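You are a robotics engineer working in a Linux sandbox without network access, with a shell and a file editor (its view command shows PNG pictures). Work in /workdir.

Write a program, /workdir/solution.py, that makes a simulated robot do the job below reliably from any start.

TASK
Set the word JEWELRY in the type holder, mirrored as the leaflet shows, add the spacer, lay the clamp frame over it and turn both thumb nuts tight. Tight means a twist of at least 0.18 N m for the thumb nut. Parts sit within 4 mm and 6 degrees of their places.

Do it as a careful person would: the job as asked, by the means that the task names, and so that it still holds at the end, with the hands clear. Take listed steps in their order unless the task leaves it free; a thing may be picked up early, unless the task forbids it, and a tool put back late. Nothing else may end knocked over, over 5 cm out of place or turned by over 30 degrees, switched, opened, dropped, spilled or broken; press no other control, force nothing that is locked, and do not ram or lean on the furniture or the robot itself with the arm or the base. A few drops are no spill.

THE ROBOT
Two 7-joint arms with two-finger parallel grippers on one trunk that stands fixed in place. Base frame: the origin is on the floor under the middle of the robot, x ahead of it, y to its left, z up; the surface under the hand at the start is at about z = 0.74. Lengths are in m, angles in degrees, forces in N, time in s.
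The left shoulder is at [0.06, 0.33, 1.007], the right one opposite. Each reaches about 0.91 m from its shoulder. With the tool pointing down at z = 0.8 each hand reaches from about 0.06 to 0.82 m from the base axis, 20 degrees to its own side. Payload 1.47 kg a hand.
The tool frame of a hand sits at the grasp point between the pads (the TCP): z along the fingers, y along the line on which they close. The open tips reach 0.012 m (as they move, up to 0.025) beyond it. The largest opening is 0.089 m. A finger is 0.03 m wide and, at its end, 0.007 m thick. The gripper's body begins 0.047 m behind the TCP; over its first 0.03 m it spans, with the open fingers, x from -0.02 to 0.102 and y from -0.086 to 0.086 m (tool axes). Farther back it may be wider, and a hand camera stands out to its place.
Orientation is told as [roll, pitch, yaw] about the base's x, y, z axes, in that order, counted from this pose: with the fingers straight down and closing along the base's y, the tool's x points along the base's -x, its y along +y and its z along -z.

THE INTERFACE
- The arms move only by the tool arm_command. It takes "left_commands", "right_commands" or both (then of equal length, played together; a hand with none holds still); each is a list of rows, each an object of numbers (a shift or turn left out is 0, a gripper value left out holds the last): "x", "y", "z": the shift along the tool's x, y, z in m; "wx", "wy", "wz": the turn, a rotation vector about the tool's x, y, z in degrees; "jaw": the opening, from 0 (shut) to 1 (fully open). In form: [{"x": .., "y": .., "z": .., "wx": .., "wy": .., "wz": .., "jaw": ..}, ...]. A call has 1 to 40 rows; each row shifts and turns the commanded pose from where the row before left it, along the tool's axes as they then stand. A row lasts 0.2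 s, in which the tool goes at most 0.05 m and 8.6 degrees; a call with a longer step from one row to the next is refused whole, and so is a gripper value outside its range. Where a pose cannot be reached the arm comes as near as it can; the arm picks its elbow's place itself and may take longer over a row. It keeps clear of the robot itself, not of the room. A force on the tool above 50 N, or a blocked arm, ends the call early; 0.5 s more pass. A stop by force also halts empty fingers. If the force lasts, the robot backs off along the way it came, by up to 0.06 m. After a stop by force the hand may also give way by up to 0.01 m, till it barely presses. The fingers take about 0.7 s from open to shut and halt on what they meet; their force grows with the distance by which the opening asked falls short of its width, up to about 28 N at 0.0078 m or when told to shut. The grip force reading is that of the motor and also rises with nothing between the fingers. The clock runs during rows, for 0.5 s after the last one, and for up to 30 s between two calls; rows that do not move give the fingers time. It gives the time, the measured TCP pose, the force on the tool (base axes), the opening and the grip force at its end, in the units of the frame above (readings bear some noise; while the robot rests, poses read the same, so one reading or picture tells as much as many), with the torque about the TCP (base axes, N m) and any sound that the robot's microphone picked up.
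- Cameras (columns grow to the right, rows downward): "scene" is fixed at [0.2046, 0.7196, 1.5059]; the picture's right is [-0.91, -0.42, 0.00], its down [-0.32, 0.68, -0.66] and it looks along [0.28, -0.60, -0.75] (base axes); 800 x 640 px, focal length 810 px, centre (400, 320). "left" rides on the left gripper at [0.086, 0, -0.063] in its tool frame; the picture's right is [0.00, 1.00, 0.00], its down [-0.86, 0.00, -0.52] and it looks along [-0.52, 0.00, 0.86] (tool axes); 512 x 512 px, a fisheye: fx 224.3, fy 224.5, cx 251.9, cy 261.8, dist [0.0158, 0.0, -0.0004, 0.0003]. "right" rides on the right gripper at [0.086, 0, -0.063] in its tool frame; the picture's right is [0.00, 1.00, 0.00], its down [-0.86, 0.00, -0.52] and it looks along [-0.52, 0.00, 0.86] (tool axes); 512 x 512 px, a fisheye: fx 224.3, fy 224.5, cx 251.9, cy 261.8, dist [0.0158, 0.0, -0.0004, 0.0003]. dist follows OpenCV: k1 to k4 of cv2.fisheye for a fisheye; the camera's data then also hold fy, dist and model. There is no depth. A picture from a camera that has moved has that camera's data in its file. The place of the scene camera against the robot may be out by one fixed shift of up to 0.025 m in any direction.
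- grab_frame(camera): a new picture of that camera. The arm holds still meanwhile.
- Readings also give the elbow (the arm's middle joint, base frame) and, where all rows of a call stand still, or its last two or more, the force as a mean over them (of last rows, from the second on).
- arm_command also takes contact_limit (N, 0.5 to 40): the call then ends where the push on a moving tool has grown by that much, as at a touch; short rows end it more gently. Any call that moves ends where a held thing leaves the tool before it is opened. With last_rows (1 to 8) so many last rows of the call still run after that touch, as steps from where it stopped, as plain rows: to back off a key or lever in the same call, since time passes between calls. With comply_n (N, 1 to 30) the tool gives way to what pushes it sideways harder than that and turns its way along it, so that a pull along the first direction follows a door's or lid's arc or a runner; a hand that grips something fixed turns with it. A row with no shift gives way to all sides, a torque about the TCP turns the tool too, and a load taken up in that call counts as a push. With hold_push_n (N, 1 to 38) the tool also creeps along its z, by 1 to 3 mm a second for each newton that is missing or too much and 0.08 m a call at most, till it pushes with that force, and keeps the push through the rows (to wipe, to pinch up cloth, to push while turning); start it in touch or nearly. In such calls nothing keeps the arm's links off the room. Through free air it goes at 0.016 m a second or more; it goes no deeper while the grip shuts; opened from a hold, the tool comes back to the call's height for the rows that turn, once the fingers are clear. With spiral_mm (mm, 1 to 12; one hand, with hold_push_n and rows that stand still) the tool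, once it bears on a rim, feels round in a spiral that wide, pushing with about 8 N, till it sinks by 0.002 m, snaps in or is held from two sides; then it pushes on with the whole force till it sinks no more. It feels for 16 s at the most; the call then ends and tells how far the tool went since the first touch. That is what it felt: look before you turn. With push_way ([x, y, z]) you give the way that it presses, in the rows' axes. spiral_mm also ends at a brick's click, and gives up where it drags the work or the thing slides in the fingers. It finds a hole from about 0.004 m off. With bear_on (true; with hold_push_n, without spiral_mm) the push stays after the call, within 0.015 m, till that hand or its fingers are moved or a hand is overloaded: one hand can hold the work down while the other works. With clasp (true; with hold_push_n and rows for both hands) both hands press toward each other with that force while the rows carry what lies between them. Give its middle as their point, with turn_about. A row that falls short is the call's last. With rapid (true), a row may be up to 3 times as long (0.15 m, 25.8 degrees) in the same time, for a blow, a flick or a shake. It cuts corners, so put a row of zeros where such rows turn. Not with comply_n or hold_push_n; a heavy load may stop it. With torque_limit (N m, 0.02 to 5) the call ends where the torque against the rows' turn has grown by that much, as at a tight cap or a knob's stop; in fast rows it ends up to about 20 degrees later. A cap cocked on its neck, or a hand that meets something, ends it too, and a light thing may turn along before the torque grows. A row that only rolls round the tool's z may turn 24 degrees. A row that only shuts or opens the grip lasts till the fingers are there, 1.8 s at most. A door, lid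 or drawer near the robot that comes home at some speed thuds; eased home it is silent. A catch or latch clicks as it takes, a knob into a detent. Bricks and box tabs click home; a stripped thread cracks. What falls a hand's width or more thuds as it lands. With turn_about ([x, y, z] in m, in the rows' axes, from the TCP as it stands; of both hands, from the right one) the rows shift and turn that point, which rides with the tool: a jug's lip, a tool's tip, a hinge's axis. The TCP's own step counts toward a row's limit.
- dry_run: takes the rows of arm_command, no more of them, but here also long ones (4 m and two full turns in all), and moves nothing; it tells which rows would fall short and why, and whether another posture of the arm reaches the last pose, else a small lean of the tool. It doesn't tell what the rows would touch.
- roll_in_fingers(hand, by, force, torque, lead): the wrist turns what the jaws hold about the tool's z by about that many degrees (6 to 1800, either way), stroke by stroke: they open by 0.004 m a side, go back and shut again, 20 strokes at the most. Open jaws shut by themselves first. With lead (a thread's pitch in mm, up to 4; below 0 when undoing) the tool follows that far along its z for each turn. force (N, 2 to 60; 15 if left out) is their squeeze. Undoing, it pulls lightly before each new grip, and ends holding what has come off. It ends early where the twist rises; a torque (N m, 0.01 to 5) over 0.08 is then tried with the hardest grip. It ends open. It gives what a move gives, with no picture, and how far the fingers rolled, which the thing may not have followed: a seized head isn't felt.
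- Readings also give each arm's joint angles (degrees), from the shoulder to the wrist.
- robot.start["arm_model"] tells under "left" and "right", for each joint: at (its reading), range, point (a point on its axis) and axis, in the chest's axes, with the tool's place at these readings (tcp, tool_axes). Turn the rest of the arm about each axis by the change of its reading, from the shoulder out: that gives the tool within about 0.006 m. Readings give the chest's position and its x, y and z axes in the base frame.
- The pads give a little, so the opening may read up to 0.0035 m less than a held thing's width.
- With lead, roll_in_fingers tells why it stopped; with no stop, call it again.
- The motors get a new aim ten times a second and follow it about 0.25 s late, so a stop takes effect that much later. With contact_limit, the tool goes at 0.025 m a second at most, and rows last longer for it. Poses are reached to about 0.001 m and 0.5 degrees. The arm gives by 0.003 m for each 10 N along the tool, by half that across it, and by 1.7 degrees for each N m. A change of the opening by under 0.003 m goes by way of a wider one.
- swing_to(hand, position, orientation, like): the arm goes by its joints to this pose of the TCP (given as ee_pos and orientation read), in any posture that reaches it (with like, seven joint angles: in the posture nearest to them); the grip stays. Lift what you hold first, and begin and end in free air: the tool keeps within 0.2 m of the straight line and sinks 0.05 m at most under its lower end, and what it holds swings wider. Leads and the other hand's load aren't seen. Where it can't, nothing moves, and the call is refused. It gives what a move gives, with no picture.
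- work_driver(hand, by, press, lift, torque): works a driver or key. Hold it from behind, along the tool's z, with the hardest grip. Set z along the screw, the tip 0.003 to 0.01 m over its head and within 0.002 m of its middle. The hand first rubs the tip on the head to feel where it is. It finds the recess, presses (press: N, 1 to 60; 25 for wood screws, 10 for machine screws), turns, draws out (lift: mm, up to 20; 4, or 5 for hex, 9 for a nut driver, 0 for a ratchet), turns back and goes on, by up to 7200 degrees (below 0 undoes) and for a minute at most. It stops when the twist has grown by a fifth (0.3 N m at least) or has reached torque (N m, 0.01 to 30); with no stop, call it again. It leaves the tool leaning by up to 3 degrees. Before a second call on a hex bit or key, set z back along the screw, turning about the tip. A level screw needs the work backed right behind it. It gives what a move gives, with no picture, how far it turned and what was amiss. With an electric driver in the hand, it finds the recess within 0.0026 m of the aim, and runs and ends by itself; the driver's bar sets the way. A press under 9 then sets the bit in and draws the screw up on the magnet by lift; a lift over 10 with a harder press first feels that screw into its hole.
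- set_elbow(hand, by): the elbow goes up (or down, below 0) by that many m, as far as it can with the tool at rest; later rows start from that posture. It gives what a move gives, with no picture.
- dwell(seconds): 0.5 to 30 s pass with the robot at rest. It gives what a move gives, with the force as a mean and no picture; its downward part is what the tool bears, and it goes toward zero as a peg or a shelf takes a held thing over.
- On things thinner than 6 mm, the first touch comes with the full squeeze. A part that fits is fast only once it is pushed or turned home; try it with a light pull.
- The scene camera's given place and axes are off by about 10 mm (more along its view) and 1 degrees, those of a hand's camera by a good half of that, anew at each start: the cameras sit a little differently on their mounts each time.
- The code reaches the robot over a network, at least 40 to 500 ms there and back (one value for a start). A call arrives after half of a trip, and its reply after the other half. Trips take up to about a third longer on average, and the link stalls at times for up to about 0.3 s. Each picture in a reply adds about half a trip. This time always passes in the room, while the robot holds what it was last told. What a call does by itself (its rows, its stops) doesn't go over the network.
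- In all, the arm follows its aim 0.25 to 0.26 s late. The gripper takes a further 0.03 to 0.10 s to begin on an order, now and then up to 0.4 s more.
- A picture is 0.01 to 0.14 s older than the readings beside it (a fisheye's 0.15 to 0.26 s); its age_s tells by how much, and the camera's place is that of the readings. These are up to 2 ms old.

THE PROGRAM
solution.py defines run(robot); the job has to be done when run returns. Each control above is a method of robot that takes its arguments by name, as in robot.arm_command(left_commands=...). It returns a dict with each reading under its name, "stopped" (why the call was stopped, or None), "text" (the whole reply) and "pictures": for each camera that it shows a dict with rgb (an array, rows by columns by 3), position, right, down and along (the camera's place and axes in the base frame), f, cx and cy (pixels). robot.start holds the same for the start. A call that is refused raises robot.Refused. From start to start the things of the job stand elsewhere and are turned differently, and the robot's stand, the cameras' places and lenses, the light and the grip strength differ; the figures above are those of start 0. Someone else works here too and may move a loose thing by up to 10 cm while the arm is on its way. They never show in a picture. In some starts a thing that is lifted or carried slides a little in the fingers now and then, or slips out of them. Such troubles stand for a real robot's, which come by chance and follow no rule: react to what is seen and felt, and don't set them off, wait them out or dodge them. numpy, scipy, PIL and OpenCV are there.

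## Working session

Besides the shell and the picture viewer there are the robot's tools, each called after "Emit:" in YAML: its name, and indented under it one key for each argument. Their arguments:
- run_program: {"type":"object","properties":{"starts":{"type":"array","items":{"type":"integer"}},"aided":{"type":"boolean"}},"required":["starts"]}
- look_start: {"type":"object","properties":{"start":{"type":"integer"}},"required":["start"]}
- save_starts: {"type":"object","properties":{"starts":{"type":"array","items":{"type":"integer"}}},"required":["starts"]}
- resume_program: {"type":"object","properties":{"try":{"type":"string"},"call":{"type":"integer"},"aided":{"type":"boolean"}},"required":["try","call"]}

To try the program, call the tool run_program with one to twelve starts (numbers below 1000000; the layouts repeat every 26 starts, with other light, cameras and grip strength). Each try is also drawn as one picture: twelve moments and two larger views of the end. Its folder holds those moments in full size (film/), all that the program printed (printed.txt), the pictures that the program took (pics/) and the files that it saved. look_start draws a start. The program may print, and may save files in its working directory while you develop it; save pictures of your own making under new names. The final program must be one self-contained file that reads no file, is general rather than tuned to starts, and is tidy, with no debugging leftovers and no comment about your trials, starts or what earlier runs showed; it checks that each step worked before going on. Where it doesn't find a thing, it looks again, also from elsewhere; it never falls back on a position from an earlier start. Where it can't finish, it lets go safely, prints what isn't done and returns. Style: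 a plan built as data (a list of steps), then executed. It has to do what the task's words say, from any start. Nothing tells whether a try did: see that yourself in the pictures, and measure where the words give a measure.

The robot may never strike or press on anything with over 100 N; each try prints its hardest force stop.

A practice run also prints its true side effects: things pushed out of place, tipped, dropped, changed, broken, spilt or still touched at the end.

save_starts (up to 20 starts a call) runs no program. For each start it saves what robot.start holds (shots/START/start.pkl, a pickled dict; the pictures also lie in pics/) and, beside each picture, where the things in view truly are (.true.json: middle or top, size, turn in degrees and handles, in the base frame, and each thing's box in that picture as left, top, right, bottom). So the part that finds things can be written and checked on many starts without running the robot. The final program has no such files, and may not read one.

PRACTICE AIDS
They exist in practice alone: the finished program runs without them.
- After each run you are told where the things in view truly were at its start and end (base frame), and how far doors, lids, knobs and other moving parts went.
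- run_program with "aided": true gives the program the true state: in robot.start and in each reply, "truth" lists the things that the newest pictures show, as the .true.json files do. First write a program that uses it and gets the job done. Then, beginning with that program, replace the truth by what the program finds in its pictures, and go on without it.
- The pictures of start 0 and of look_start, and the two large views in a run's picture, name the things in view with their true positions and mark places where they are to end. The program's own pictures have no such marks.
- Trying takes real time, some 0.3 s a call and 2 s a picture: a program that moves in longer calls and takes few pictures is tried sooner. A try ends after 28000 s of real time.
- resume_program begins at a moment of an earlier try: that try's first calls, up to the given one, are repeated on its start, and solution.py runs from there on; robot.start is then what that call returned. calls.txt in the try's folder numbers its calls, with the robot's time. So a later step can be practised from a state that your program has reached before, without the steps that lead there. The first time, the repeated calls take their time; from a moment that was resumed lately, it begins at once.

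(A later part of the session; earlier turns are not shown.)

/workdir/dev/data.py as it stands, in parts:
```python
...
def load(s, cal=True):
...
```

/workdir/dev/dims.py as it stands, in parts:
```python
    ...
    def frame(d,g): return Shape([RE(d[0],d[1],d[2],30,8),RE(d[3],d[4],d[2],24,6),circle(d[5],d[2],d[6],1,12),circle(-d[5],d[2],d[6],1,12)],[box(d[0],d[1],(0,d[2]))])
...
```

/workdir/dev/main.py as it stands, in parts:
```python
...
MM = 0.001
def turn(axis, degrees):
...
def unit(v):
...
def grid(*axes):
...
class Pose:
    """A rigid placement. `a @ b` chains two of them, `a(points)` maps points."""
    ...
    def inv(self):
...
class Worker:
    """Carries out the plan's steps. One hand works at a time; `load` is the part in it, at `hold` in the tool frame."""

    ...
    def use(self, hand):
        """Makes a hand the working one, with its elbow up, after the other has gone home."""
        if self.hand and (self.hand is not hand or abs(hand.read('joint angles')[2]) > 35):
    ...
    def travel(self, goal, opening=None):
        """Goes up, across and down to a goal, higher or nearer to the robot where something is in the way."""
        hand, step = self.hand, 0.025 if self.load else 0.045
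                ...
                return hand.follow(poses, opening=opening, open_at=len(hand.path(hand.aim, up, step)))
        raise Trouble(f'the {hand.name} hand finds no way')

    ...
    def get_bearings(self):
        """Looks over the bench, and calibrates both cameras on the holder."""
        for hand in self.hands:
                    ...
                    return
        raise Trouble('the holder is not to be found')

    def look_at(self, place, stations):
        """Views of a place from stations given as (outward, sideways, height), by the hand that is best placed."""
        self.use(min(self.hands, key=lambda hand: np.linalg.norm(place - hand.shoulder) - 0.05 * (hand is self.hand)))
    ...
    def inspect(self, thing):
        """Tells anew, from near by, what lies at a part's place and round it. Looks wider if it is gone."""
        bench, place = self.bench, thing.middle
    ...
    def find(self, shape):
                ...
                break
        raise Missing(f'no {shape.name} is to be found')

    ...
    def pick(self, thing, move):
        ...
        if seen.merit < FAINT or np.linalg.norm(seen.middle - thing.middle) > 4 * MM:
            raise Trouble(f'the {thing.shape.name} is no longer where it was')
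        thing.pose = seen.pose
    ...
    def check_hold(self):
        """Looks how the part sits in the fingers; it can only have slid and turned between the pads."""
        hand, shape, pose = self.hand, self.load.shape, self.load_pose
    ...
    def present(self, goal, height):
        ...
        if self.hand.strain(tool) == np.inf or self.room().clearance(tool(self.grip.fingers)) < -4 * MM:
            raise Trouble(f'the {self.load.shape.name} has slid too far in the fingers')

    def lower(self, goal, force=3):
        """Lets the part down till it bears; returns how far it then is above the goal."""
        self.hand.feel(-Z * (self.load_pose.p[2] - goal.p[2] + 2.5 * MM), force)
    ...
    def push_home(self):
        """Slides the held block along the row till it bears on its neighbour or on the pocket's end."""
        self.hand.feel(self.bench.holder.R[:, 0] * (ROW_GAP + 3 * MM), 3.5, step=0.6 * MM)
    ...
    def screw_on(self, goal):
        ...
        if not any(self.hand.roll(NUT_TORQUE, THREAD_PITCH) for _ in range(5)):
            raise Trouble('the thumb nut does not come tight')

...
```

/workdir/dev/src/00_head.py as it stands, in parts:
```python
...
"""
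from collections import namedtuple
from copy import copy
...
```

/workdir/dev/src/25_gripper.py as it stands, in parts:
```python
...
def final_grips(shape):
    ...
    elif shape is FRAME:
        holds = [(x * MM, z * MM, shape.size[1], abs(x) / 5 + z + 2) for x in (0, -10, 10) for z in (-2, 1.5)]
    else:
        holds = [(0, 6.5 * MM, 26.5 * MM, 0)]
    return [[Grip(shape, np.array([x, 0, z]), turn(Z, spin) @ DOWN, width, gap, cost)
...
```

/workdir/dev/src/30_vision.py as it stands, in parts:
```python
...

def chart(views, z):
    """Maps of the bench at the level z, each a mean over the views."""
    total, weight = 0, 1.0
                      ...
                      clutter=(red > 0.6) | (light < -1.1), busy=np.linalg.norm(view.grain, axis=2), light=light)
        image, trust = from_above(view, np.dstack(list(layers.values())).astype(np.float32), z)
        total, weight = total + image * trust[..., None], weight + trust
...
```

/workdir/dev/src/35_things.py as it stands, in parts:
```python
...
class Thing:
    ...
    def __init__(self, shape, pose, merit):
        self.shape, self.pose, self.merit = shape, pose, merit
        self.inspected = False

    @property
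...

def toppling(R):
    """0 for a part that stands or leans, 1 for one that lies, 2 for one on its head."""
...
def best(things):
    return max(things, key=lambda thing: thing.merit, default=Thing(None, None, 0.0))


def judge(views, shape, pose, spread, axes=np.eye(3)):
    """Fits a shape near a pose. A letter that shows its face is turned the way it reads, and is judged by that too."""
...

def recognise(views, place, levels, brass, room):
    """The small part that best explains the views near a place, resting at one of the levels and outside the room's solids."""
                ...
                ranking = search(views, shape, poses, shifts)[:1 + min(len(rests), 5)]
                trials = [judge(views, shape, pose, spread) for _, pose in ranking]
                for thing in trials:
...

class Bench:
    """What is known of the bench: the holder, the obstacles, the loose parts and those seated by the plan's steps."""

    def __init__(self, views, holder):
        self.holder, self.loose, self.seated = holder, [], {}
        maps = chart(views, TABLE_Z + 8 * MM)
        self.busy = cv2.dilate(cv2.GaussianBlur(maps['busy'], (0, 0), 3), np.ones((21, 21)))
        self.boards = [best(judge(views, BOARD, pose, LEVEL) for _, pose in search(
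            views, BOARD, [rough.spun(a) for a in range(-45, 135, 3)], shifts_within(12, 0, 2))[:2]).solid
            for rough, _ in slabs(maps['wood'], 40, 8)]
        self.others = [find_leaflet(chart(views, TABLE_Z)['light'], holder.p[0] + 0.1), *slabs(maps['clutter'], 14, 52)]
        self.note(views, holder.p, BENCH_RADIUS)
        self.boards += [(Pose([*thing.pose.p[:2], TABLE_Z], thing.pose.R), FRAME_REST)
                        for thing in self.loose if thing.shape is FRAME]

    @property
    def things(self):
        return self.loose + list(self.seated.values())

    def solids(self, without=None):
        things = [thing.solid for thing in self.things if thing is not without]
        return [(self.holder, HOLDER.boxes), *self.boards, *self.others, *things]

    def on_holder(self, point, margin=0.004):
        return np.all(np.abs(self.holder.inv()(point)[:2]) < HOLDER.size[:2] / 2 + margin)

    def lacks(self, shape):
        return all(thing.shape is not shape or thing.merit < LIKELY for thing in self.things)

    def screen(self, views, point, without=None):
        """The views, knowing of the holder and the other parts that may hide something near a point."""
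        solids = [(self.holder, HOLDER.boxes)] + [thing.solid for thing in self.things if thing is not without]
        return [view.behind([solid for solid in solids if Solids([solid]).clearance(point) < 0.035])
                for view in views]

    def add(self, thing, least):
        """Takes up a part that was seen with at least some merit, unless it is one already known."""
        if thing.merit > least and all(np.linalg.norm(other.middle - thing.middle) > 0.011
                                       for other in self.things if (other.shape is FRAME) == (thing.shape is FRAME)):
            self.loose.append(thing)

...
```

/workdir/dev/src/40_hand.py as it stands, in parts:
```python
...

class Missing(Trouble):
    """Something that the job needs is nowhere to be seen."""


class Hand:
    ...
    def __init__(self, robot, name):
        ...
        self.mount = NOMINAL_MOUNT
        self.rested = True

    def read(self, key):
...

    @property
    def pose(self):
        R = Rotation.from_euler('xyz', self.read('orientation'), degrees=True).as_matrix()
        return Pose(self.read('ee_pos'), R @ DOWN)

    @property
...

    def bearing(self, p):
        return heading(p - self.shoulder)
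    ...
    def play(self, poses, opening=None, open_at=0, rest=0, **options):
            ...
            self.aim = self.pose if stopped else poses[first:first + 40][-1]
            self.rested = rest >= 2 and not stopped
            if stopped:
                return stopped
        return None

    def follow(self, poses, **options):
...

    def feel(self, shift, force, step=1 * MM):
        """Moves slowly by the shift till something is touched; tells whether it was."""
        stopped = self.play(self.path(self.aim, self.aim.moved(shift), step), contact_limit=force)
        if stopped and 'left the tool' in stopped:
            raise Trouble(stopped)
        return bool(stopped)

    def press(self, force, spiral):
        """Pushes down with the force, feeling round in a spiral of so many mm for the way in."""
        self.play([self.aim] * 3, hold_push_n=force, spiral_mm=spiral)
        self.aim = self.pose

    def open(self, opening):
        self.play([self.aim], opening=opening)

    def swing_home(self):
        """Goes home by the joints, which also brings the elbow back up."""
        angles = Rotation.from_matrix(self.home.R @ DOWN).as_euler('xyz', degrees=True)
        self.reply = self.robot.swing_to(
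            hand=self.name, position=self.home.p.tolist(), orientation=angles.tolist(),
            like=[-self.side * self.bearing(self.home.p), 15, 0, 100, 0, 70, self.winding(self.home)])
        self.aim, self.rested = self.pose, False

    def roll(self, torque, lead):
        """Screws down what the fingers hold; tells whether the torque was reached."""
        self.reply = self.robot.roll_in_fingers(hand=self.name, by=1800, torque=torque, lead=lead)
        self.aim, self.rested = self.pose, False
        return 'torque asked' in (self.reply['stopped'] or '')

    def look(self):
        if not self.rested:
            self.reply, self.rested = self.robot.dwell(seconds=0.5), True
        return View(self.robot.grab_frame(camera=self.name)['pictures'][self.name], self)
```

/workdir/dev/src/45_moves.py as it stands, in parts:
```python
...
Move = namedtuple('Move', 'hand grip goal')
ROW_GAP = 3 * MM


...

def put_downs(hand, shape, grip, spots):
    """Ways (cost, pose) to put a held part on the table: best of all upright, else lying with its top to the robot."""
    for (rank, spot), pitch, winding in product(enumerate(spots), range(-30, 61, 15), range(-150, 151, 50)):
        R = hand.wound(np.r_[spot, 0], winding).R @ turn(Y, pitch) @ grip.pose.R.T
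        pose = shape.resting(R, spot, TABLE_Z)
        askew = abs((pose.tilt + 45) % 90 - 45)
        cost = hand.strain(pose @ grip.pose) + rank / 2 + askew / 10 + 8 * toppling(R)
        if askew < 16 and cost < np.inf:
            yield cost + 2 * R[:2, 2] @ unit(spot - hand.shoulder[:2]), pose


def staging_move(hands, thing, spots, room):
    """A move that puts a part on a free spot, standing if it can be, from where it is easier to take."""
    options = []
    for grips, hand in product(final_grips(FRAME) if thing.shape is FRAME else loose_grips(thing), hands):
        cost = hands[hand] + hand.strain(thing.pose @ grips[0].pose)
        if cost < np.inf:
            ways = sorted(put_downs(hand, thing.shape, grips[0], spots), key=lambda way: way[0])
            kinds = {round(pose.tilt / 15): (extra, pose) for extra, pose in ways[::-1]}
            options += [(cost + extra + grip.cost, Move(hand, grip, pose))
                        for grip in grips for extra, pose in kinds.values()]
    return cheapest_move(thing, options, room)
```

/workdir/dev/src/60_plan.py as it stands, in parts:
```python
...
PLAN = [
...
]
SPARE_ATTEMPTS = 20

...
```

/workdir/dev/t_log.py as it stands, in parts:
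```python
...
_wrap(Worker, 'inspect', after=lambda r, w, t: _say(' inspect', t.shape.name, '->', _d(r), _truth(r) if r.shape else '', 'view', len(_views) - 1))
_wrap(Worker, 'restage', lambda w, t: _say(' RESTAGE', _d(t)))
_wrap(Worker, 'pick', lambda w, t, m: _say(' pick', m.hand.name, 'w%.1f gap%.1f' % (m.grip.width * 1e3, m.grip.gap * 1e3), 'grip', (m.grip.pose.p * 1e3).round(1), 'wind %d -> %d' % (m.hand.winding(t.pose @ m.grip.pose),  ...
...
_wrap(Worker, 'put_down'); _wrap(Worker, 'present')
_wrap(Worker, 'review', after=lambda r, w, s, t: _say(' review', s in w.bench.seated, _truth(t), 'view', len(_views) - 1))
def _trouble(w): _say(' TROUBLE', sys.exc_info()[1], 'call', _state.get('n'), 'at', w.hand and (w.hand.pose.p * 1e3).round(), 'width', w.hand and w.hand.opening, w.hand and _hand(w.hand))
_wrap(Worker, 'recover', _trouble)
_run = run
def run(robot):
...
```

View /tmp/a.png

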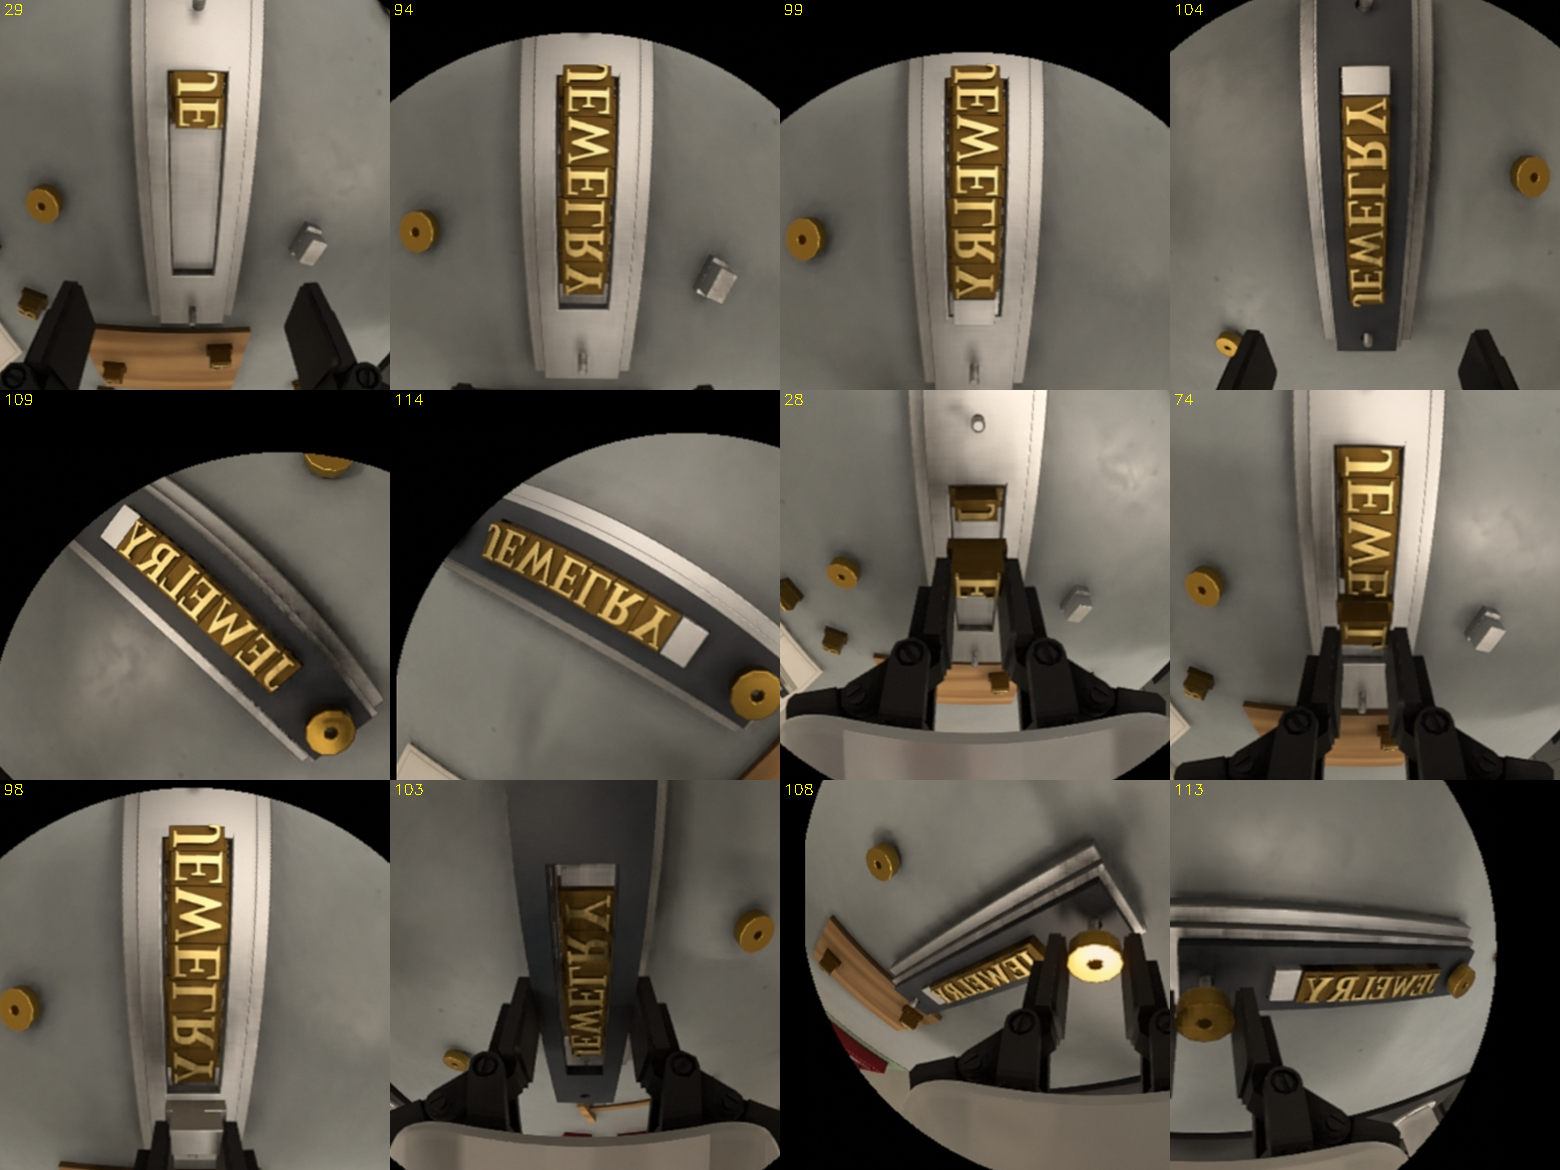

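```bash
cd /workdir/dev; python3 - <<'E'
s=open('src/35_things.py').read()
a=s.index('def judge('); b=s.index('def recognise(views')
s=s[:a]+'''def judge(views, shape, pose, spread, axes=np.eye(3), spins=(0,)):
    """Fits a shape near a pose. A letter that shows its face is judged by that too, under each of the spins."""
    pose, share = fit(views, shape, pose, spread, (3, 2, 2, 1.5), axes)
    faces = [(read_face(views, shape, way), way) for way in map(pose.spun, spins) if shape.face is not None]
    read = [Thing(shape, way, (share + face) / 2) for face, way in faces if face is not None]
    return best(read or [Thing(shape, pose, share / shape.contrast)])


'''+s[b:]
s=s.replace("trials = [judge(views, shape, pose, spread) for _, pose in ranking]","trials = [judge(views, shape, pose, spread, spins=(0, 180)) for _, pose in ranking]")
s=s.replace("        self.inspected = False\n","")
a=s.index('class Bench:')
s=s[:a]+'''class Bench:
    """What is known of the bench: the holder, the obstacles, the loose parts and those seated by the plan's steps."""

    def __init__(self, views, holder):
        self.holder, self.loose, self.seated = holder, [], {}
        maps = chart(views, TABLE_Z + 8 * MM)
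        self.busy = cv2.dilate(cv2.GaussianBlur(maps['busy'], (0, 0), 3), np.ones((21, 21)))
        self.boards = [best(judge(views, BOARD, pose, LEVEL) for _, pose in search(
            views, BOARD, [rough.spun(a) for a in range(-45, 135, 3)], shifts_within(12, 0, 2))[:2]).solid
            for rough, _ in slabs(maps['wood'], 40, 8)]
        self.others = [find_leaflet(chart(views, TABLE_Z)['light'], holder.p[0] + 0.1), *slabs(maps['clutter'], 14, 52)]
        self.note(views, holder.p, BENCH_RADIUS)
        self.frame_rests = [thing.pose for thing in self.loose if thing.shape is FRAME]
        self.boards += [(Pose([*pose.p[:2], TABLE_Z], turn(Z, pose.yaw)), FRAME_REST) for pose in self.frame_rests]

    @property
    def things(self):
        return self.loose + list(self.seated.values())

    def solids(self, without=None):
        things = [thing.solid for thing in self.things if thing is not without]
        return [(self.holder, HOLDER.boxes), *self.boards, *self.others, *things]

    def on_holder(self, point, margin=0.004):
        return np.all(np.abs(self.holder.inv()(np.r_[point[:2], TABLE_Z])[:2]) < HOLDER.size[:2] / 2 + margin)

    def lacks(self, shape):
        return all(thing.shape is not shape or thing.merit < LIKELY for thing in self.things)

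    def screen(self, views, point, without=None):
        """The views, knowing of the holder and the other parts that may hide something near a point."""
        solids = [(self.holder, HOLDER.boxes)] + [thing.solid for thing in self.things if thing is not without]
        return [view.behind([solid for solid in solids if Solids([solid]).clearance(point) < 0.035]) for view in views]

    def add(self, thing, least):
        """Takes up a part that was seen with at least some merit, unless it is one already known."""
        if thing.merit > least and all(np.linalg.norm(other.middle - thing.middle) > 0.011
                                       for other in self.things if (other.shape is FRAME) == (thing.shape is FRAME)):
            self.loose.append(thing)
            return thing
        return NOTHING

    def recognise(self, views, place, brass, least=FAINT):
        """Takes up the small part near a place, if there is one that is not known yet."""
        point, levels = np.r_[place[:2], TABLE_Z + 12 * MM], [0]
        if self.on_holder(point, 0.01):
            point, levels = point + DECK * Z, [0, 7, 14, 17.5, 21, 25, 29.5, 34, 39]
        elif self.boards and Solids(self.boards).clearance(point) < 0.016:
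            levels = [0, 8]
        room = Solids([TABLE, (self.holder, HOLDER.boxes)] + [thing.solid for thing in self.seated.values()])
        views = self.screen(clearest(views, point), point)
        return self.add(recognise(views, place, TABLE_Z + np.array(levels) * MM, brass, room), least if brass else LIKELY)

    def note(self, views, centre, radius):
        """Takes up the parts that the views show within a circle and that are not known yet."""
        def unexplained(field, least, z):
            for place in peaks(field, least):
                known = Solids([thing.solid for thing in self.things] + self.others)
                if (np.linalg.norm(place - centre[:2]) < radius and abs(place[0] - self.holder.p[0]) < 0.3
                        and self.on_holder(place) == (z > TABLE_Z + DECK) and known.clearance(np.r_[place, z]) > 4 * MM):
                    yield place

        if self.lacks(FRAME):
            guesses = [pose for z in (20, 8, 34) for pose in find_plate(views, FRAME, TABLE_Z + z * MM)]
            self.add(recognise_frame(views, guesses), LIKELY)
        for z in (TABLE_Z + 16 * MM, TABLE_Z + 36 * MM):
            maps = chart(views, z, [thing for thing in self.things if thing.shape not in (FRAME, SPACER)])
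            for place in unexplained(maps['brass'], 0.2, z):
                self.recognise(views, place, brass=True)
            if self.lacks(SPACER):
                pale = np.sqrt(blobs(maps['light'], 3) * blobs(maps['busy'], 5))
                for place in islice(unexplained(pale, 0.008, z), 6):
                    self.recognise(views, place, brass=False)

    def refresh(self, views, centre, radius, trusted=None):
        """Checks the loose parts within a circle against new views, and takes up any others there."""
        for thing in list(self.loose):
            seeing = clearest(views, thing.middle)
            if seeing and thing is not trusted and np.linalg.norm((thing.middle - centre)[:2]) < radius:
                if judge(self.screen(seeing, thing.middle, thing), thing.shape, thing.pose, STILL).merit < LIKELY:
                    self.loose.remove(thing)
        self.note(views, centre, radius + 0.01)

    def track_holder(self, views, guesses):
        """Follows the holder, with what is seated in it, if it has shifted; tells whether it was seen."""
        def fitted(guess):
            carried = [(guess @ self.holder.inv() @ thing.pose, thing.shape.boxes) for thing in self.seated.values()]
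            return fit([view.behind(carried) for view in views], HOLDER, guess, LEVEL)

        pose, share = max(map(fitted, guesses), key=lambda result: result[1])
        change = pose @ self.holder.inv()
        studs = self.holder([STUD * X, -STUD * X])
        if share > 0.5 and np.linalg.norm(change(studs) - studs, axis=1).max() > 1.3 * MM:
            self.holder = pose
            for thing in self.seated.values():
                thing.pose = change @ thing.pose
        return share > 0.5

    def is_amiss(self, view, thing):
        """Whether a view shows that a seated part is not in its place."""
        if thing.shape.face is not None:
            face = read_face([view], thing.shape, thing.pose, 2 * MM)
            return face is not None and face < 0.6
        if not view.sees(thing.middle + shifts_within(12, 0, 12)).all():
            return False
        seen = judge(self.screen([view], thing.middle, thing), thing.shape, thing.pose, STILL)
        return seen.merit < 0.5 or np.linalg.norm(seen.middle - thing.middle) > 2.5 * MM

    def free_spots(self, without, shoulders):
        """A few places on the bare table that both hands reach, the best first."""
        cells = BENCH[::10, ::10][self.busy[::10, ::10] < 0.3]
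        cells = cells[(np.abs(cells[:, 0] - self.holder.p[0] + 0.04) < 0.17) & (cells[:, 0] > 0.33)]
        cells = cells[np.all([np.linalg.norm(cells - shoulder[:2], axis=1) < 0.66 for shoulder in shoulders], 0)]
        room = Solids(self.solids(without)).gaps(np.c_[cells, np.full(len(cells), TABLE_Z + 5 * MM)]).min(0)
        order = np.argsort(0.1 * np.linalg.norm(cells - self.holder.p[:2], axis=1) - np.minimum(room, 0.07))
        return cells[order][room[order] > 0.03][:9:4]


'''
s=s.replace('''def toppling(R):''','''NOTHING = Thing(None, None, 0.0)


def toppling(R):''').replace("default=Thing(None, None, 0.0))","default=NOTHING)")
open('src/35_things.py','w').write(s)

s=open('src/30_vision.py').read()
s=s.replace('''def chart(views, z):
    """Maps of the bench at the level z, each a mean over the views."""''','''def chart(views, z, known=()):
    """Maps of the bench at the level z, each a mean over the views. The known parts don't count as brass."""''')
s=s.replace('''        image, trust = from_above(view, np.dstack(list''','''        for thing in known:
            outline = cv2.convexHull(np.int32(np.round(view.project(thing.pose(thing.shape.points)))))
            for thickness in (cv2.FILLED, 5):
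                cv2.drawContours(layers['brass'], [outline], 0, 0, thickness)
        image, trust = from_above(view, np.dstack(list''')
open('src/30_vision.py','w').write(s)

s=open('src/25_gripper.py').read()
s=s.replace("abs(x) / 5 + z + 2) for x in (0, -10, 10) for z in (-2, 1.5)]","abs(x) / 8 + z + 2) for x in (0, -15, 15, -30, 30) for z in (-2, 1.5)]")
s=s.replace("holds = [(0, 6.5 * MM, 26.5 * MM, 0)]","holds = [(0, z * MM, 26.5 * MM, z - 4) for z in (4, 7)]")
open('src/25_gripper.py','w').write(s)

s=open('src/40_hand.py').read()
s=s.replace('''class Missing(Trouble):
    """Something that the job needs is nowhere to be seen."""
''','''class DeadEnd(Trouble):
    """Another attempt would not help."""
''')
s=s.replace("        self.rested = True\n","        self.rested, self.held_width = True, None\n",1)
s=s.replace('''            self.rested = rest >= 2 and not stopped
''','''            self.rested = rest >= 2 and not stopped
            if self.held_width and (self.opening < self.held_width - 6 * MM or 'left the tool' in (stopped or '')):
                self.held_width = None
                raise Trouble('the part has slipped out of the fingers')
''')
a=s.index('    def feel('); b=s.index('    def swing_home(')
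s=s[:a]+'''    def feel(self, shift, force, step=1 * MM):
        """Moves slowly by the shift till something is touched; tells whether it was."""
        return bool(self.play(self.path(self.aim, self.aim.moved(shift), step), contact_limit=force))

    def press(self, force, spiral=None):
        """Pushes down with the force; with a spiral of so many mm it also feels round for the way in."""
        self.play([self.aim] * 4, hold_push_n=force, **({'spiral_mm': spiral} if spiral else {}))
        self.aim = self.pose

    def open(self, opening):
        self.held_width = None
        self.play([self.aim], opening=opening)

    def shut_on(self, width):
        """Shuts the fingers; tells whether they hold something of about this width."""
        self.open(0)
        if abs(self.opening - width) < 3 * MM:
            self.held_width = self.opening
        return bool(self.held_width)

'''+s[b:]
a=s.index('    def roll('); b=s.index('    def look(')
s=s[:a]+'''    def roll(self, torque, lead):
        """Screws down what the fingers hold, for a minute or so, and ends open; returns the twist met, in N m."""
        self.reply = self.robot.roll_in_fingers(hand=self.name, by=1800, torque=torque, lead=lead)
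        self.aim, self.rested, self.held_width = self.pose, False, None
        stopped = self.reply['stopped'] or ''
        slipping = re.search(r'about ([\\d.]+) N m', stopped)
        return torque if 'torque asked' in stopped else float(slipping[1]) if slipping else 0.0

'''+s[b:]
open('src/40_hand.py','w').write(s)
s=open('src/00_head.py').read()
s=s.replace("from collections","import re\nfrom collections")
open('src/00_head.py','w').write(s)

s=open('src/45_moves.py').read()
a=s.index('def put_downs(')
s=s[:a]+'''def put_downs(hand, shape, grip, spots):
    """Ways (cost, pose) to put a held part down, the cheapest first.

    The frame goes onto its rest. A small part goes onto a free spot: upright, else lying with its top to the robot.
    """
    ways = []
    if shape is FRAME:
        ways = [(0, rest.spun(spin)) for rest in spots for spin in shape.spins]
    else:
        for (rank, spot), pitch, winding in product(enumerate(spots), range(-30, 61, 15), range(-150, 151, 50)):
            R = hand.wound(np.r_[spot, 0], winding).R @ turn(Y, pitch) @ grip.pose.R.T
            askew = abs((Pose(R=R).tilt + 45) % 90 - 45)
            if askew < 16:
                cost = rank / 2 + askew / 5 + 8 * toppling(R) + 2 * R[:2, 2] @ unit(spot - hand.shoulder[:2])
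                ways.append((cost, shape.resting(R, spot, TABLE_Z)))
    ways = [(cost + hand.strain(pose @ grip.pose), pose) for cost, pose in ways]
    return sorted((way for way in ways if way[0] < np.inf), key=lambda way: way[0])


def staging_move(hands, thing, spots, room):
    """A move that puts a part down where, and as, it is easier to take."""
    options = []
    for grips, hand in product(loose_grips(thing), hands):
        cost = hands[hand] + hand.strain(thing.pose @ grips[0].pose)
        if cost < np.inf:
            by_tilt = {round(way[1].tilt / 15): way for way in put_downs(hand, thing.shape, grips[0], spots)[::-1]}
            options += [(cost + extra + grip.cost, Move(hand, grip, pose))
                        for grip in grips for extra, pose in by_tilt.values()]
    return cheapest_move(thing, options, room)


'''
s=s.replace("ROW_GAP = 3 * MM\n","")
open('src/45_moves.py','w').write(s)
E
cat > src/50_work.py <<'E'
# ---------------------------------------------------------------- the work

SURVEY = [(0.40, 0.36), (0.56, 0.36), (0.72, 0.34), (0.72, 0.11), (0.56, 0.11), (0.40, 0.11)]
SURVEY_SHIFTS = np.array([[0, 0, 0], [0.04, -0.09, -0.02]])
ROUND_THE_HOLDER = [(0.02, 0.02, 10), (0, 0.04, 90), (-0.07, 0.03, 180), (-0.02, -0.02, 270)]
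CLOSE_LOOK = [(-0.02, -0.045, TRAVEL_Z), (-0.02, 0.045, TRAVEL_Z)]
WIDE_LOOK = [(-0.04, -0.07, 0.88), (0.07, -0.07, 0.88), (0.07, 0.07, 0.88), (-0.04, 0.07, 0.88)]
CAMERA_NEAR_SIDE = -160
ROW_GAP = 3 * MM
NUT_TORQUE, NUT_TIGHT, THREAD_PITCH = 0.26, 0.21, 1.0


class Worker:
    """Carries out the plan's steps. One hand works at a time; `load` is the part in it, at `hold` in the tool frame."""

    def __init__(self, robot):
        self.hands = [Hand(robot, name) for name in ('left', 'right')]
        self.hand = self.bench = self.load = self.hold = self.grip = None
        self.holder_checked = True

    # ------------------------------------------------------------ getting about

    def use(self, hand):
        """Makes a hand the working one, with its elbow up, after the other has gone home."""
        if self.hand and (self.hand is not hand or hand.elbow_swing > 35):
            self.travel(self.hand.home, FULL_OPENING)
            if self.hand.elbow_swing > 15:
                self.hand.swing_home()
        self.hand = hand

    def each_hand(self):
        for hand in sorted(self.hands, key=lambda hand: hand is not self.hand):
            self.use(hand)
            yield hand

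    def hand_costs(self):
        return {hand: 0.5 * (hand is not self.hand) for hand in self.hands}

    def room(self, without=None):
        return Solids([TABLE] + (self.bench.solids(without) if self.bench else []))

    def is_clear(self, poses):
        points = [HAND_BODY, OPEN_FINGERS] + ([self.hold(self.load.shape.points)] if self.load else [])
        points, room = np.vstack(points), self.room()
        return all(room.near(pose.p, 0.24).clearance(pose(points)) > 6 * MM for pose in poses)

    def travel(self, goal, opening=None):
        """Goes up, across and down to a goal, higher or nearer to the robot where something is in the way."""
        hand, step = self.hand, 0.025 if self.load else 0.045
        for rise, back in ((0, 0), (0.02, 0), (0.04, 0), (0.04, 0.06), (0.1, 0.12)):
            up, over = (pose.raised(max(TRAVEL_Z + rise - pose.p[2], 0)) for pose in (hand.aim, goal))
            corners = [up, up.moved(-back * X), over.moved(-back * X), over] if back else [up, over]
            across = [pose for a, b in zip(corners, corners[1:]) for pose in hand.path(a, b, step)]
            ascent, descent = hand.path(hand.aim, up, step), hand.path(over, goal, step / 2)
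            if self.is_clear(across) and hand.can_play(ascent + across + descent):
                return hand.follow(ascent + across + descent, opening=opening, open_at=len(ascent))
        raise Trouble(f'the {hand.name} hand finds no way')

    def view_from(self, pose):
        """A picture from a pose, or from as near to it as the arm's length and the leaflet allow."""
        pose = self.hand.within_reach(pose)
        for _ in range(10):
            if self.is_clear([pose]) and self.hand.strain(pose) < np.inf:
                break
            pose = pose.moved(0.015 * unit((self.hand.home.p - pose.p) * [1, 0.3, 0.3]))
        self.travel(pose, FULL_OPENING)
        return self.hand.look()

    # ------------------------------------------------------------ finding things

    def survey(self, shift):
        return [self.view_from(hand.wound(shift + [x, y * hand.side, 0.90], CAMERA_NEAR_SIDE))
                for hand in self.each_hand() for x, y in SURVEY]

    def get_bearings(self):
        """Looks over the bench, and calibrates both cameras on the holder."""
        for hand in self.hands:
            hand.swing_home()
        for shift in SURVEY_SHIFTS:
            views = self.survey(shift)
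            for rough in find_plate(views, HOLDER, TABLE_Z + DECK)[:2]:
                close = [self.view_from(Pose(rough.p + [x, y * hand.side, 0.092], tool_axes(yaw * hand.side)))
                         for hand in self.each_hand() for x, y, yaw in ROUND_THE_HOLDER]
                near = [view for view in views if np.linalg.norm((view.camera.p - rough.p)[:2]) < 0.25]
                holder, share = calibrate(close + near, rough)
                if share > 0.5:
                    self.bench = Bench(views + close, holder)
                    return
                for hand in self.hands:
                    hand.mount = NOMINAL_MOUNT
        raise DeadEnd('the holder is not to be found')

    def look_at(self, place, stations):
        """Views of a place from stations given as (outward, sideways, height), by the hand that is best placed."""
        self.use(min(self.hands, key=lambda hand: np.linalg.norm(place - hand.shoulder) - 0.05 * (hand is self.hand)))
        outward = unit((place - self.hand.shoulder) * [1, 1, 0])
        spots = [place * [1, 1, 0] + out * outward + aside * np.cross(Z, outward) + z * Z for out, aside, z in stations]
        return [self.view_from(self.hand.wound(spot, CAMERA_NEAR_SIDE)) for spot in spots]

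    def look_round(self, place):
        self.bench.refresh(self.look_at(place, WIDE_LOOK), place, 0.14)

    def inspect(self, thing):
        """Tells anew, from near by, what lies at a part's place and round it. Looks wider if it is gone."""
        bench, place = self.bench, thing.middle
        try:
            views = self.look_at(place, CLOSE_LOOK)
        finally:
            bench.loose.remove(thing)
        if thing.shape is FRAME:
            seen = bench.add(recognise_frame(views, [thing.pose]), LIKELY)
        else:
            seen = bench.recognise(views, place, brass=thing.shape is not SPACER)
        bench.refresh(views, place, 0.05, trusted=seen)
        if seen.merit < LIKELY:
            self.look_round(place)
        return seen if seen in bench.loose else NOTHING

    def find(self, shape):
        """A loose part of the shape, or a toppled letter that may be it, as it has just been seen from near by."""
        def may_be(thing):
            letters = all(other and other.face is not None for other in (shape, thing.shape))
            return thing.shape is shape or (
                letters and toppling(thing.pose.R) and abs(thing.shape.width - shape.width) < 1.6 * MM)

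        def promise(thing):
            return (thing.merit + may_be(thing) + (thing.shape is shape) - toppling(thing.pose.R) / 4
                    + self.bench.on_holder(thing.middle) / 2)

        for shift in (None, *SURVEY_SHIFTS):
            if shift is not None:
                self.bench.refresh(self.survey(shift), self.bench.holder.p, BENCH_RADIUS)
            inspected = []
            while len(inspected) < 8:
                left = [thing for thing in self.bench.loose
                        if thing not in inspected and (may_be(thing) or thing.merit < SURE)]
                if not left:
                    break
                inspected.append(self.inspect(max(left, key=promise)))
                if may_be(inspected[-1]):
                    return inspected[-1]
        raise DeadEnd(f'no {shape.name} is to be found')

    def check_holder(self, towards):
        """Looks along the holder, from over a point of it. Seated parts that are not in their places become loose."""
        bench, hand = self.bench, self.hand
        stations = [Pose(way([-0.055, 0, TRAVEL_Z - TABLE_Z]) + bench.holder.R[:, 0] * 0.6 * towards, way.R @ DOWN.T)
                    for way in (bench.holder, bench.holder.spun(180))]
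        stations = [Pose(bench.holder([0.6 * towards, 0, TRAVEL_Z - TABLE_Z]) - 0.055 * R[:, 0], R)
                    for R in (tool_axes(bench.holder.yaw + spin) for spin in (0, 180))]
        view = self.view_from(min(stations, key=lambda pose: hand.strain(hand.within_reach(pose))
                                  + abs(hand.winding(pose) - hand.winding(hand.aim)) / 100))
        if not bench.track_holder([view], [bench.holder]):
            views = self.look_at(bench.holder.p, WIDE_LOOK)
            guesses = [pose.spun(spin) for pose in find_plate(views, HOLDER, TABLE_Z + DECK) for spin in (-1.5, 0, 1.5)]
            if not bench.track_holder(views, [bench.holder] + guesses):
                raise Trouble('the holder is not to be seen')
            view = self.look_at(bench.holder.p, CLOSE_LOOK[:1])[0]
        amiss = [step for step, thing in bench.seated.items() if bench.is_amiss(view, thing)]
        self.holder_checked = True
        if amiss:
            self.sort_out(amiss, view)

    def sort_out(self, amiss, view):
        """Takes a second look at seated parts that seem amiss: something may merely lie on top of them."""
        bench = self.bench
        place = bench.seated[amiss[0]].middle
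        views = [view] + self.look_at(place, CLOSE_LOOK)
        amiss = [step for step in amiss if any(bench.is_amiss(other, bench.seated[step]) for other in views[1:])]
        for step, brass in product(amiss, (True, False)):
            if brass or bench.lacks(SPACER):
                bench.recognise(views, bench.seated[step].middle, brass, LIKELY)
        if amiss and not any(bench.on_holder(thing.middle) for thing in bench.loose):
            steps = list(bench.seated)
            clamped = max((k for k, step in enumerate(steps[:-1]) if step.shape in (FRAME, NUT)), default=-1)
            first = next((k for k, step in enumerate(steps) if step in amiss and k > clamped), len(steps))
            bench.loose += [bench.seated.pop(step) for step in steps[first:]]

    # ------------------------------------------------------------ taking up and putting down

    @property
    def load_pose(self):
        return self.hand.pose @ self.hold

    def tool_for(self, pose):
        return pose @ self.hold.inv()

    def pick(self, thing, move):
        self.use(move.hand)
        hand, grip = move.hand, move.grip
        self.travel(grip.clear_of(thing.pose @ grip.pose), grip.opening)
        seen = judge(self.bench.screen([hand.look()], thing.middle, thing), thing.shape, thing.pose, RESTING)
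        if seen.merit < FAINT or np.linalg.norm(seen.middle - thing.middle) > 4 * MM:
            raise Trouble(f'the {thing.shape.name} is no longer where it was')
        thing.pose = seen.pose
        tool = thing.pose @ grip.pose
        hand.settle(grip.clear_of(tool))
        if hand.feel(tool.p - hand.aim.p, 4, step=3 * MM) or not hand.shut_on(grip.width):
            hand.open(grip.opening)
            hand.go(grip.clear_of(tool))
            raise Trouble(f'the fingers did not get hold of the {thing.shape.name}')
        self.bench.loose.remove(thing)
        self.load, self.grip = thing, grip
        self.hold = grip.pose.inv().moved((tool.p - hand.pose.p) @ tool.R * [1, 0, 1])
        hand.go(hand.aim.raised(0.02), step=5 * MM)

    def check_hold(self):
        """Looks how the part sits in the fingers; it can only have slid and turned between the pads."""
        hand, shape, pose = self.hand, self.load.shape, self.load_pose
        views, axes = [hand.look()], hand.pose.R
        kept = judge(views, shape, pose, IN_FINGERS, axes)
        turns = np.arange(-0.5, 0.5, 2 * MM / shape.size.max())
        slides = grid(range(-8, 9), [0], range(-3, 14)) * MM @ axes.T
        guesses = search(views, shape, [pose.moved(0, angle * axes[:, 1]) for angle in turns], slides)[:3]
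        slid = best(judge(views, shape, guess, IN_FINGERS, axes) for _, guess in guesses)
        seen = slid if slid.merit > kept.merit + 0.06 else kept
        if np.linalg.norm(seen.pose(shape.points) - pose(shape.points), axis=1).max() > 1.5 * MM:
            self.hold = hand.pose.inv() @ seen.pose

    def present(self, goal):
        """Carries the part to high over a pose, and checks its hold there."""
        tool = self.tool_for(goal)
        self.travel(tool.raised(max(TRAVEL_Z - tool.p[2], 0.035)))
        self.check_hold()

    def lower(self, goal):
        """Lets the part down till it bears; returns how far it then is above the goal."""
        self.hand.feel(-Z * (self.load_pose.p[2] - goal.p[2] + 3 * MM), 3)
        return self.load_pose.p[2] - goal.p[2]

    def release(self):
        """Lets go and draws back. The part counts as loose till it has been seated."""
        thing, hand = self.load, self.hand
        thing.pose, self.load = self.load_pose, None
        self.bench.loose.append(thing)
        hand.open(max(self.grip.opening, hand.opening + 4 * MM))
        hand.go(self.grip.clear_of(hand.aim))
        return thing

    def spots_for(self, thing):
        if thing.shape is FRAME:
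            return self.bench.frame_rests
        return self.bench.free_spots(thing, [hand.shoulder for hand in self.hands])

    def put_down(self, goal):
        self.present(goal)
        self.hand.feel(self.tool_for(goal.raised(6 * MM)).p - self.hand.aim.p, 4, step=5 * MM)
        self.lower(goal.raised(-0.012 * (self.load.shape is FRAME)))
        self.release()

    def restage(self, things):
        """Moves the first of some parts that the fingers can get at to a free spot."""
        for thing in things:
            move = staging_move(self.hand_costs(), thing, self.spots_for(thing), self.room(thing))
            if move:
                self.pick(thing, move)
                return self.put_down(move.goal)
        raise Trouble(f'no hand can take the {things[0].shape.name}')

    def with_neighbours(self, thing):
        """A part, and then the job's other small loose parts that may be in the fingers' way, the nearest first."""
        needed = {step.shape for step in PLAN} - {FRAME}
        reach = {other: Solids([thing.solid]).clearance(other.middle) for other in self.bench.loose
                 if other is not thing and other.shape in needed}
        return [thing] + [other for other in sorted(reach, key=reach.get) if reach[other] < 0.045]

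    def recover(self):
        """Empties the hand after a mishap: a part still held is put down, and one that fell is looked for."""
        hand, thing = self.hand, self.load
        if thing and hand.held_width:
            grip, room = copy(self.grip), self.room()
            grip.pose = self.hold.inv()
            ways = put_downs(hand, thing.shape, grip, self.spots_for(thing))
            goal = next((pose for _, pose in ways if grip.fits(self.tool_for(pose), room)), None)
            if goal is None:
                raise DeadEnd(f'there is no place for the {thing.shape.name}')
            self.put_down(goal)
        elif thing:
            behind = (thing.middle - hand.pose.p) * [1, 1, 0]
            self.load, self.holder_checked = None, False
            self.look_round(hand.pose.p + unit(behind) * min(np.linalg.norm(behind), 0.05))
        if not self.holder_checked:
            self.check_holder(0)

    def withdraw(self):
        """Sets down straight below whatever is still held, and takes the hand clear."""
        if self.load and self.hand.held_width:
            self.lower(Pose(TABLE_Z * Z))
            self.release()
        self.load = None
        self.use(None)

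    # ------------------------------------------------------------ seating the parts

    def sink(self, goal, slack, spiral):
        """Lets the part down into its place, with a push if it is held up; tells whether it went in."""
        if self.lower(goal) > slack:
            self.hand.press(6, spiral)
        return self.load_pose.p[2] - goal.p[2] <= slack

    def line_up(self, goal, height, tolerance=0.7 * MM):
        """Brings the part exactly over a pose, unless it has slid too far in the fingers to be placed."""
        self.present(goal)
        slide = self.grip.pose @ self.hold
        sideways, turned = (1.5 * MM, 3) if self.load.shape is NUT else (3.5 * MM, 7)
        if abs(slide.p[0] + slide.R[0, 2] * 0.015) > sideways + 2 * MM or slide.tilt > turned:
            raise Trouble(f'the {self.load.shape.name} has slid too far in the fingers')
        self.holder_checked = False
        self.hand.settle(self.tool_for(goal.raised(height)), tolerance)

    def push_home(self):
        """Slides the held block along the row till it bears on its neighbour or on the pocket's end."""
        self.hand.feel(self.bench.holder.R[:, 0] * (ROW_GAP + 3.5 * MM), 3.5, step=0.6 * MM)

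    def set_letter(self, goal, spiral):
        beside = goal.moved(-ROW_GAP * self.bench.holder.R[:, 0])
        self.line_up(beside, 0.011)
        if not self.sink(beside, 3 * MM, spiral):
            return False
        self.hand.go(self.hand.aim.raised(0.5 * MM))
        self.push_home()
        return True

    def set_spacer(self, goal, spiral):
        self.line_up(goal.moved(-ROW_GAP * self.bench.holder.R[:, 0]), 0.010)
        self.push_home()
        return self.sink(goal, 3 * MM, spiral)

    def lay_frame(self, goal, spiral):
        self.line_up(goal, 0.021, 0.4 * MM)
        return self.sink(goal, 7 * MM, spiral)

    def screw_on(self, goal, spiral):
        hand = self.hand
        self.line_up(goal, 0.011)
        if not self.sink(goal, 7 * MM, spiral):
            return False
        twists = []
        while len(twists) < 7 and max(twists, default=0) < NUT_TORQUE and sum(t >= NUT_TIGHT for t in twists) < 3:
            twists.append(hand.roll(NUT_TORQUE, THREAD_PITCH))
            if self.load_pose.p[2] < goal.p[2] - 1 * MM:
                hand.go(hand.aim.raised(goal.p[2] - self.load_pose.p[2]))
        if twists[-1] < NUT_TIGHT:
            self.release()
            raise Trouble('the thumb nut does not come tight')
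        return True

    def perform(self, step):
        """Does a step, or else one thing that has to come before it."""
        if self.bench is None:
            self.get_bearings()
        bench = self.bench
        strays = [thing for thing in bench.loose if bench.on_holder(thing.middle) and thing.shape is not step.shape]
        if strays:
            seen = self.inspect(max(strays, key=lambda thing: 3 * thing.middle[2] - thing.middle @ bench.holder.R[:, 0]))
            self.holder_checked = False
            if seen.shape not in (None, step.shape) and bench.on_holder(seen.middle):
                self.restage(self.with_neighbours(seen))
            return
        thing, goal = self.find(step.shape), bench.holder @ Pose(step.place)
        move = thing.shape is step.shape and direct_move(self.hand_costs(), thing, goal.raised(step.drop), self.room(thing))
        if not move:
            return self.restage(self.with_neighbours(thing))
        self.pick(thing, move)
        if not any(step.action(self, move.goal.raised(-step.drop), spiral) for spiral in (None, None, 2)):
            raise Trouble(f'the {step.shape.name} does not go in')
        bench.loose.remove(self.release())
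        bench.seated[step] = Thing(step.shape, goal, 1.0)
        self.check_holder(step.place[0])


E
python3 - <<'E'
s=open('src/50_work.py').read()
a=s.index("        stations = [Pose(way("); b=s.index("        stations = [Pose(bench.holder([0.6")
s=s[:a]+s[b:]
open('src/50_work.py','w').write(s)
s=open('src/40_hand.py').read()
s=s.replace('''    def bearing(self, p):''','''    @property
    def elbow_swing(self):
        return abs(self.read('joint angles')[2])

    def bearing(self, p):''')
open('src/40_hand.py','w').write(s)
s=open('src/60_plan.py').read()
a=s.index('SPARE_ATTEMPTS')
s=s[:a]+'''SPARE_ATTEMPTS = 30


def run(robot):
    worker = Worker(robot)

    def left_to_do():
        return [step for step in PLAN if not worker.bench or step not in worker.bench.seated]

    for _ in range(len(PLAN) + SPARE_ATTEMPTS):
        try:
            worker.recover()
            if not left_to_do():
                break
            worker.perform(left_to_do()[0])
        except DeadEnd as trouble:
            print(f'Giving up: {trouble}.')
            break
        except (Trouble, robot.Refused) as trouble:
            print(f'Trying again: {trouble}.')
    try:
        worker.withdraw()
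    except (Trouble, robot.Refused) as trouble:
        print(f'The hand could not withdraw: {trouble}.')
    for step in left_to_do():
        print(f'Not done: {step.text}.')
'''
open('src/60_plan.py','w').write(s)
s=open('t_log.py').read()
a=s.index("_wrap(Worker, 'review'"); b=s.index('_run = run')
s=s[:a]+'''def _checked(r, w, *a):
    T = [t for t in _state.get('truth') or [] if t['name'] == 'type holder']
    last = list(w.bench.seated.values())[-1:]
    _say(' checked', len(w.bench.seated), 'holder', (w.bench.holder.p[:2] * 1e3).round(1), round(w.bench.holder.yaw, 1), [(t['centre'][:2], t['yaw']) for t in T], _truth(last[0]) if last else '', 'view', len(_views) - 1)
_wrap(Worker, 'check_holder', after=_checked)
_wrap(Worker, 'sort_out', lambda w, a, v: _say(' AMISS', [s.shape.name for s in a]), lambda r, w, a, v: _say(' sorted: seated', len(w.bench.seated), 'strays', [_d(t) for t in w.bench.loose if w.bench.on_holder(t.middle)]))
_wrap(Bench, 'add', after=lambda r, b, t, l: r.shape and _state['w'].bench and 'inspect' != _state['stack'][-1] and 'refresh' in _state['stack'] and _say('   noted', _d(r), _truth(r)))
_wrap(Bench, 'refresh', lambda b, *a, **k: _state.update(before=list(b.loose)), lambda r, b, *a, **k: [_say('   dropped from list', _d(t), _truth(t)) for t in _state['before'] if t not in b.loose])
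def print(*a, file=None, _print=print):
    if file: return _print(*a, file=file)
    w = _state['w']; _print(*a)
    _say(' TROUBLE', *a, 'call', _state.get('n'), 'at', w.hand and (w.hand.pose.p * 1e3).round(), 'width', w.hand and w.hand.opening, w.hand and _hand(w.hand))
'''+s[b:]
s=s.replace("lambda w, t: _say(' RESTAGE', _d(t))","lambda w, t: _say(' RESTAGE', _d(t[0]), len(t))")
open('t_log.py','w').write(s)
E
./build.sh; python3 b1.py | grep -v board; ./build.sh t_log.py
```

```text
0 c0.84 t0.81 F0.77 t0.83 Y0.83 W0.86 E0.70 R0.83 P0.83 E0.83 J0.73 L0.79 s0.76 missing set() 16s
3 c0.65 F0.81 t0.75 W0.76 Y0.74 R0.84 J0.82 t0.70 L0.86 P0.80 E0.75 E0.77 s0.85 missing set() 22s
6 c0.81 t0.79 F0.88 P0.78 t0.83 L0.83 J0.84 E0.80 Y0.77 R0.81 W0.88 E0.72 s0.66 missing set() 20s
7 c0.86 F0.78 t0.91 t0.87 E0.80 Y0.86 L0.85 R0.78 P0.84 J0.84 W0.82 E0.83 s0.93 missing set() 15s
10 c0.84 t0.84 F0.82 t0.80 P0.81 W0.78 R0.76 L0.82 E0.81 J0.80 E0.72 Y0.70 s0.72 missing set() 20s
17 c0.81 t0.81 F0.81 t0.83 E0.81 L0.82 P0.84 E0.70 W0.84 Y0.77 J0.74 R0.80 s0.82 missing set() 20s
18 c0.80 t0.82 F0.81 R0.74 t0.82 W0.78 Y0.76 P0.78 E0.76 E0.73 L0.79 J0.84 s0.86 missing set() 17s
20 c0.84 t0.82 t0.82 F0.81 P0.80 J0.70 Y0.76 R0.80 E0.86 W0.82 L0.85 E0.80 s0.85 missing set() 15s
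```

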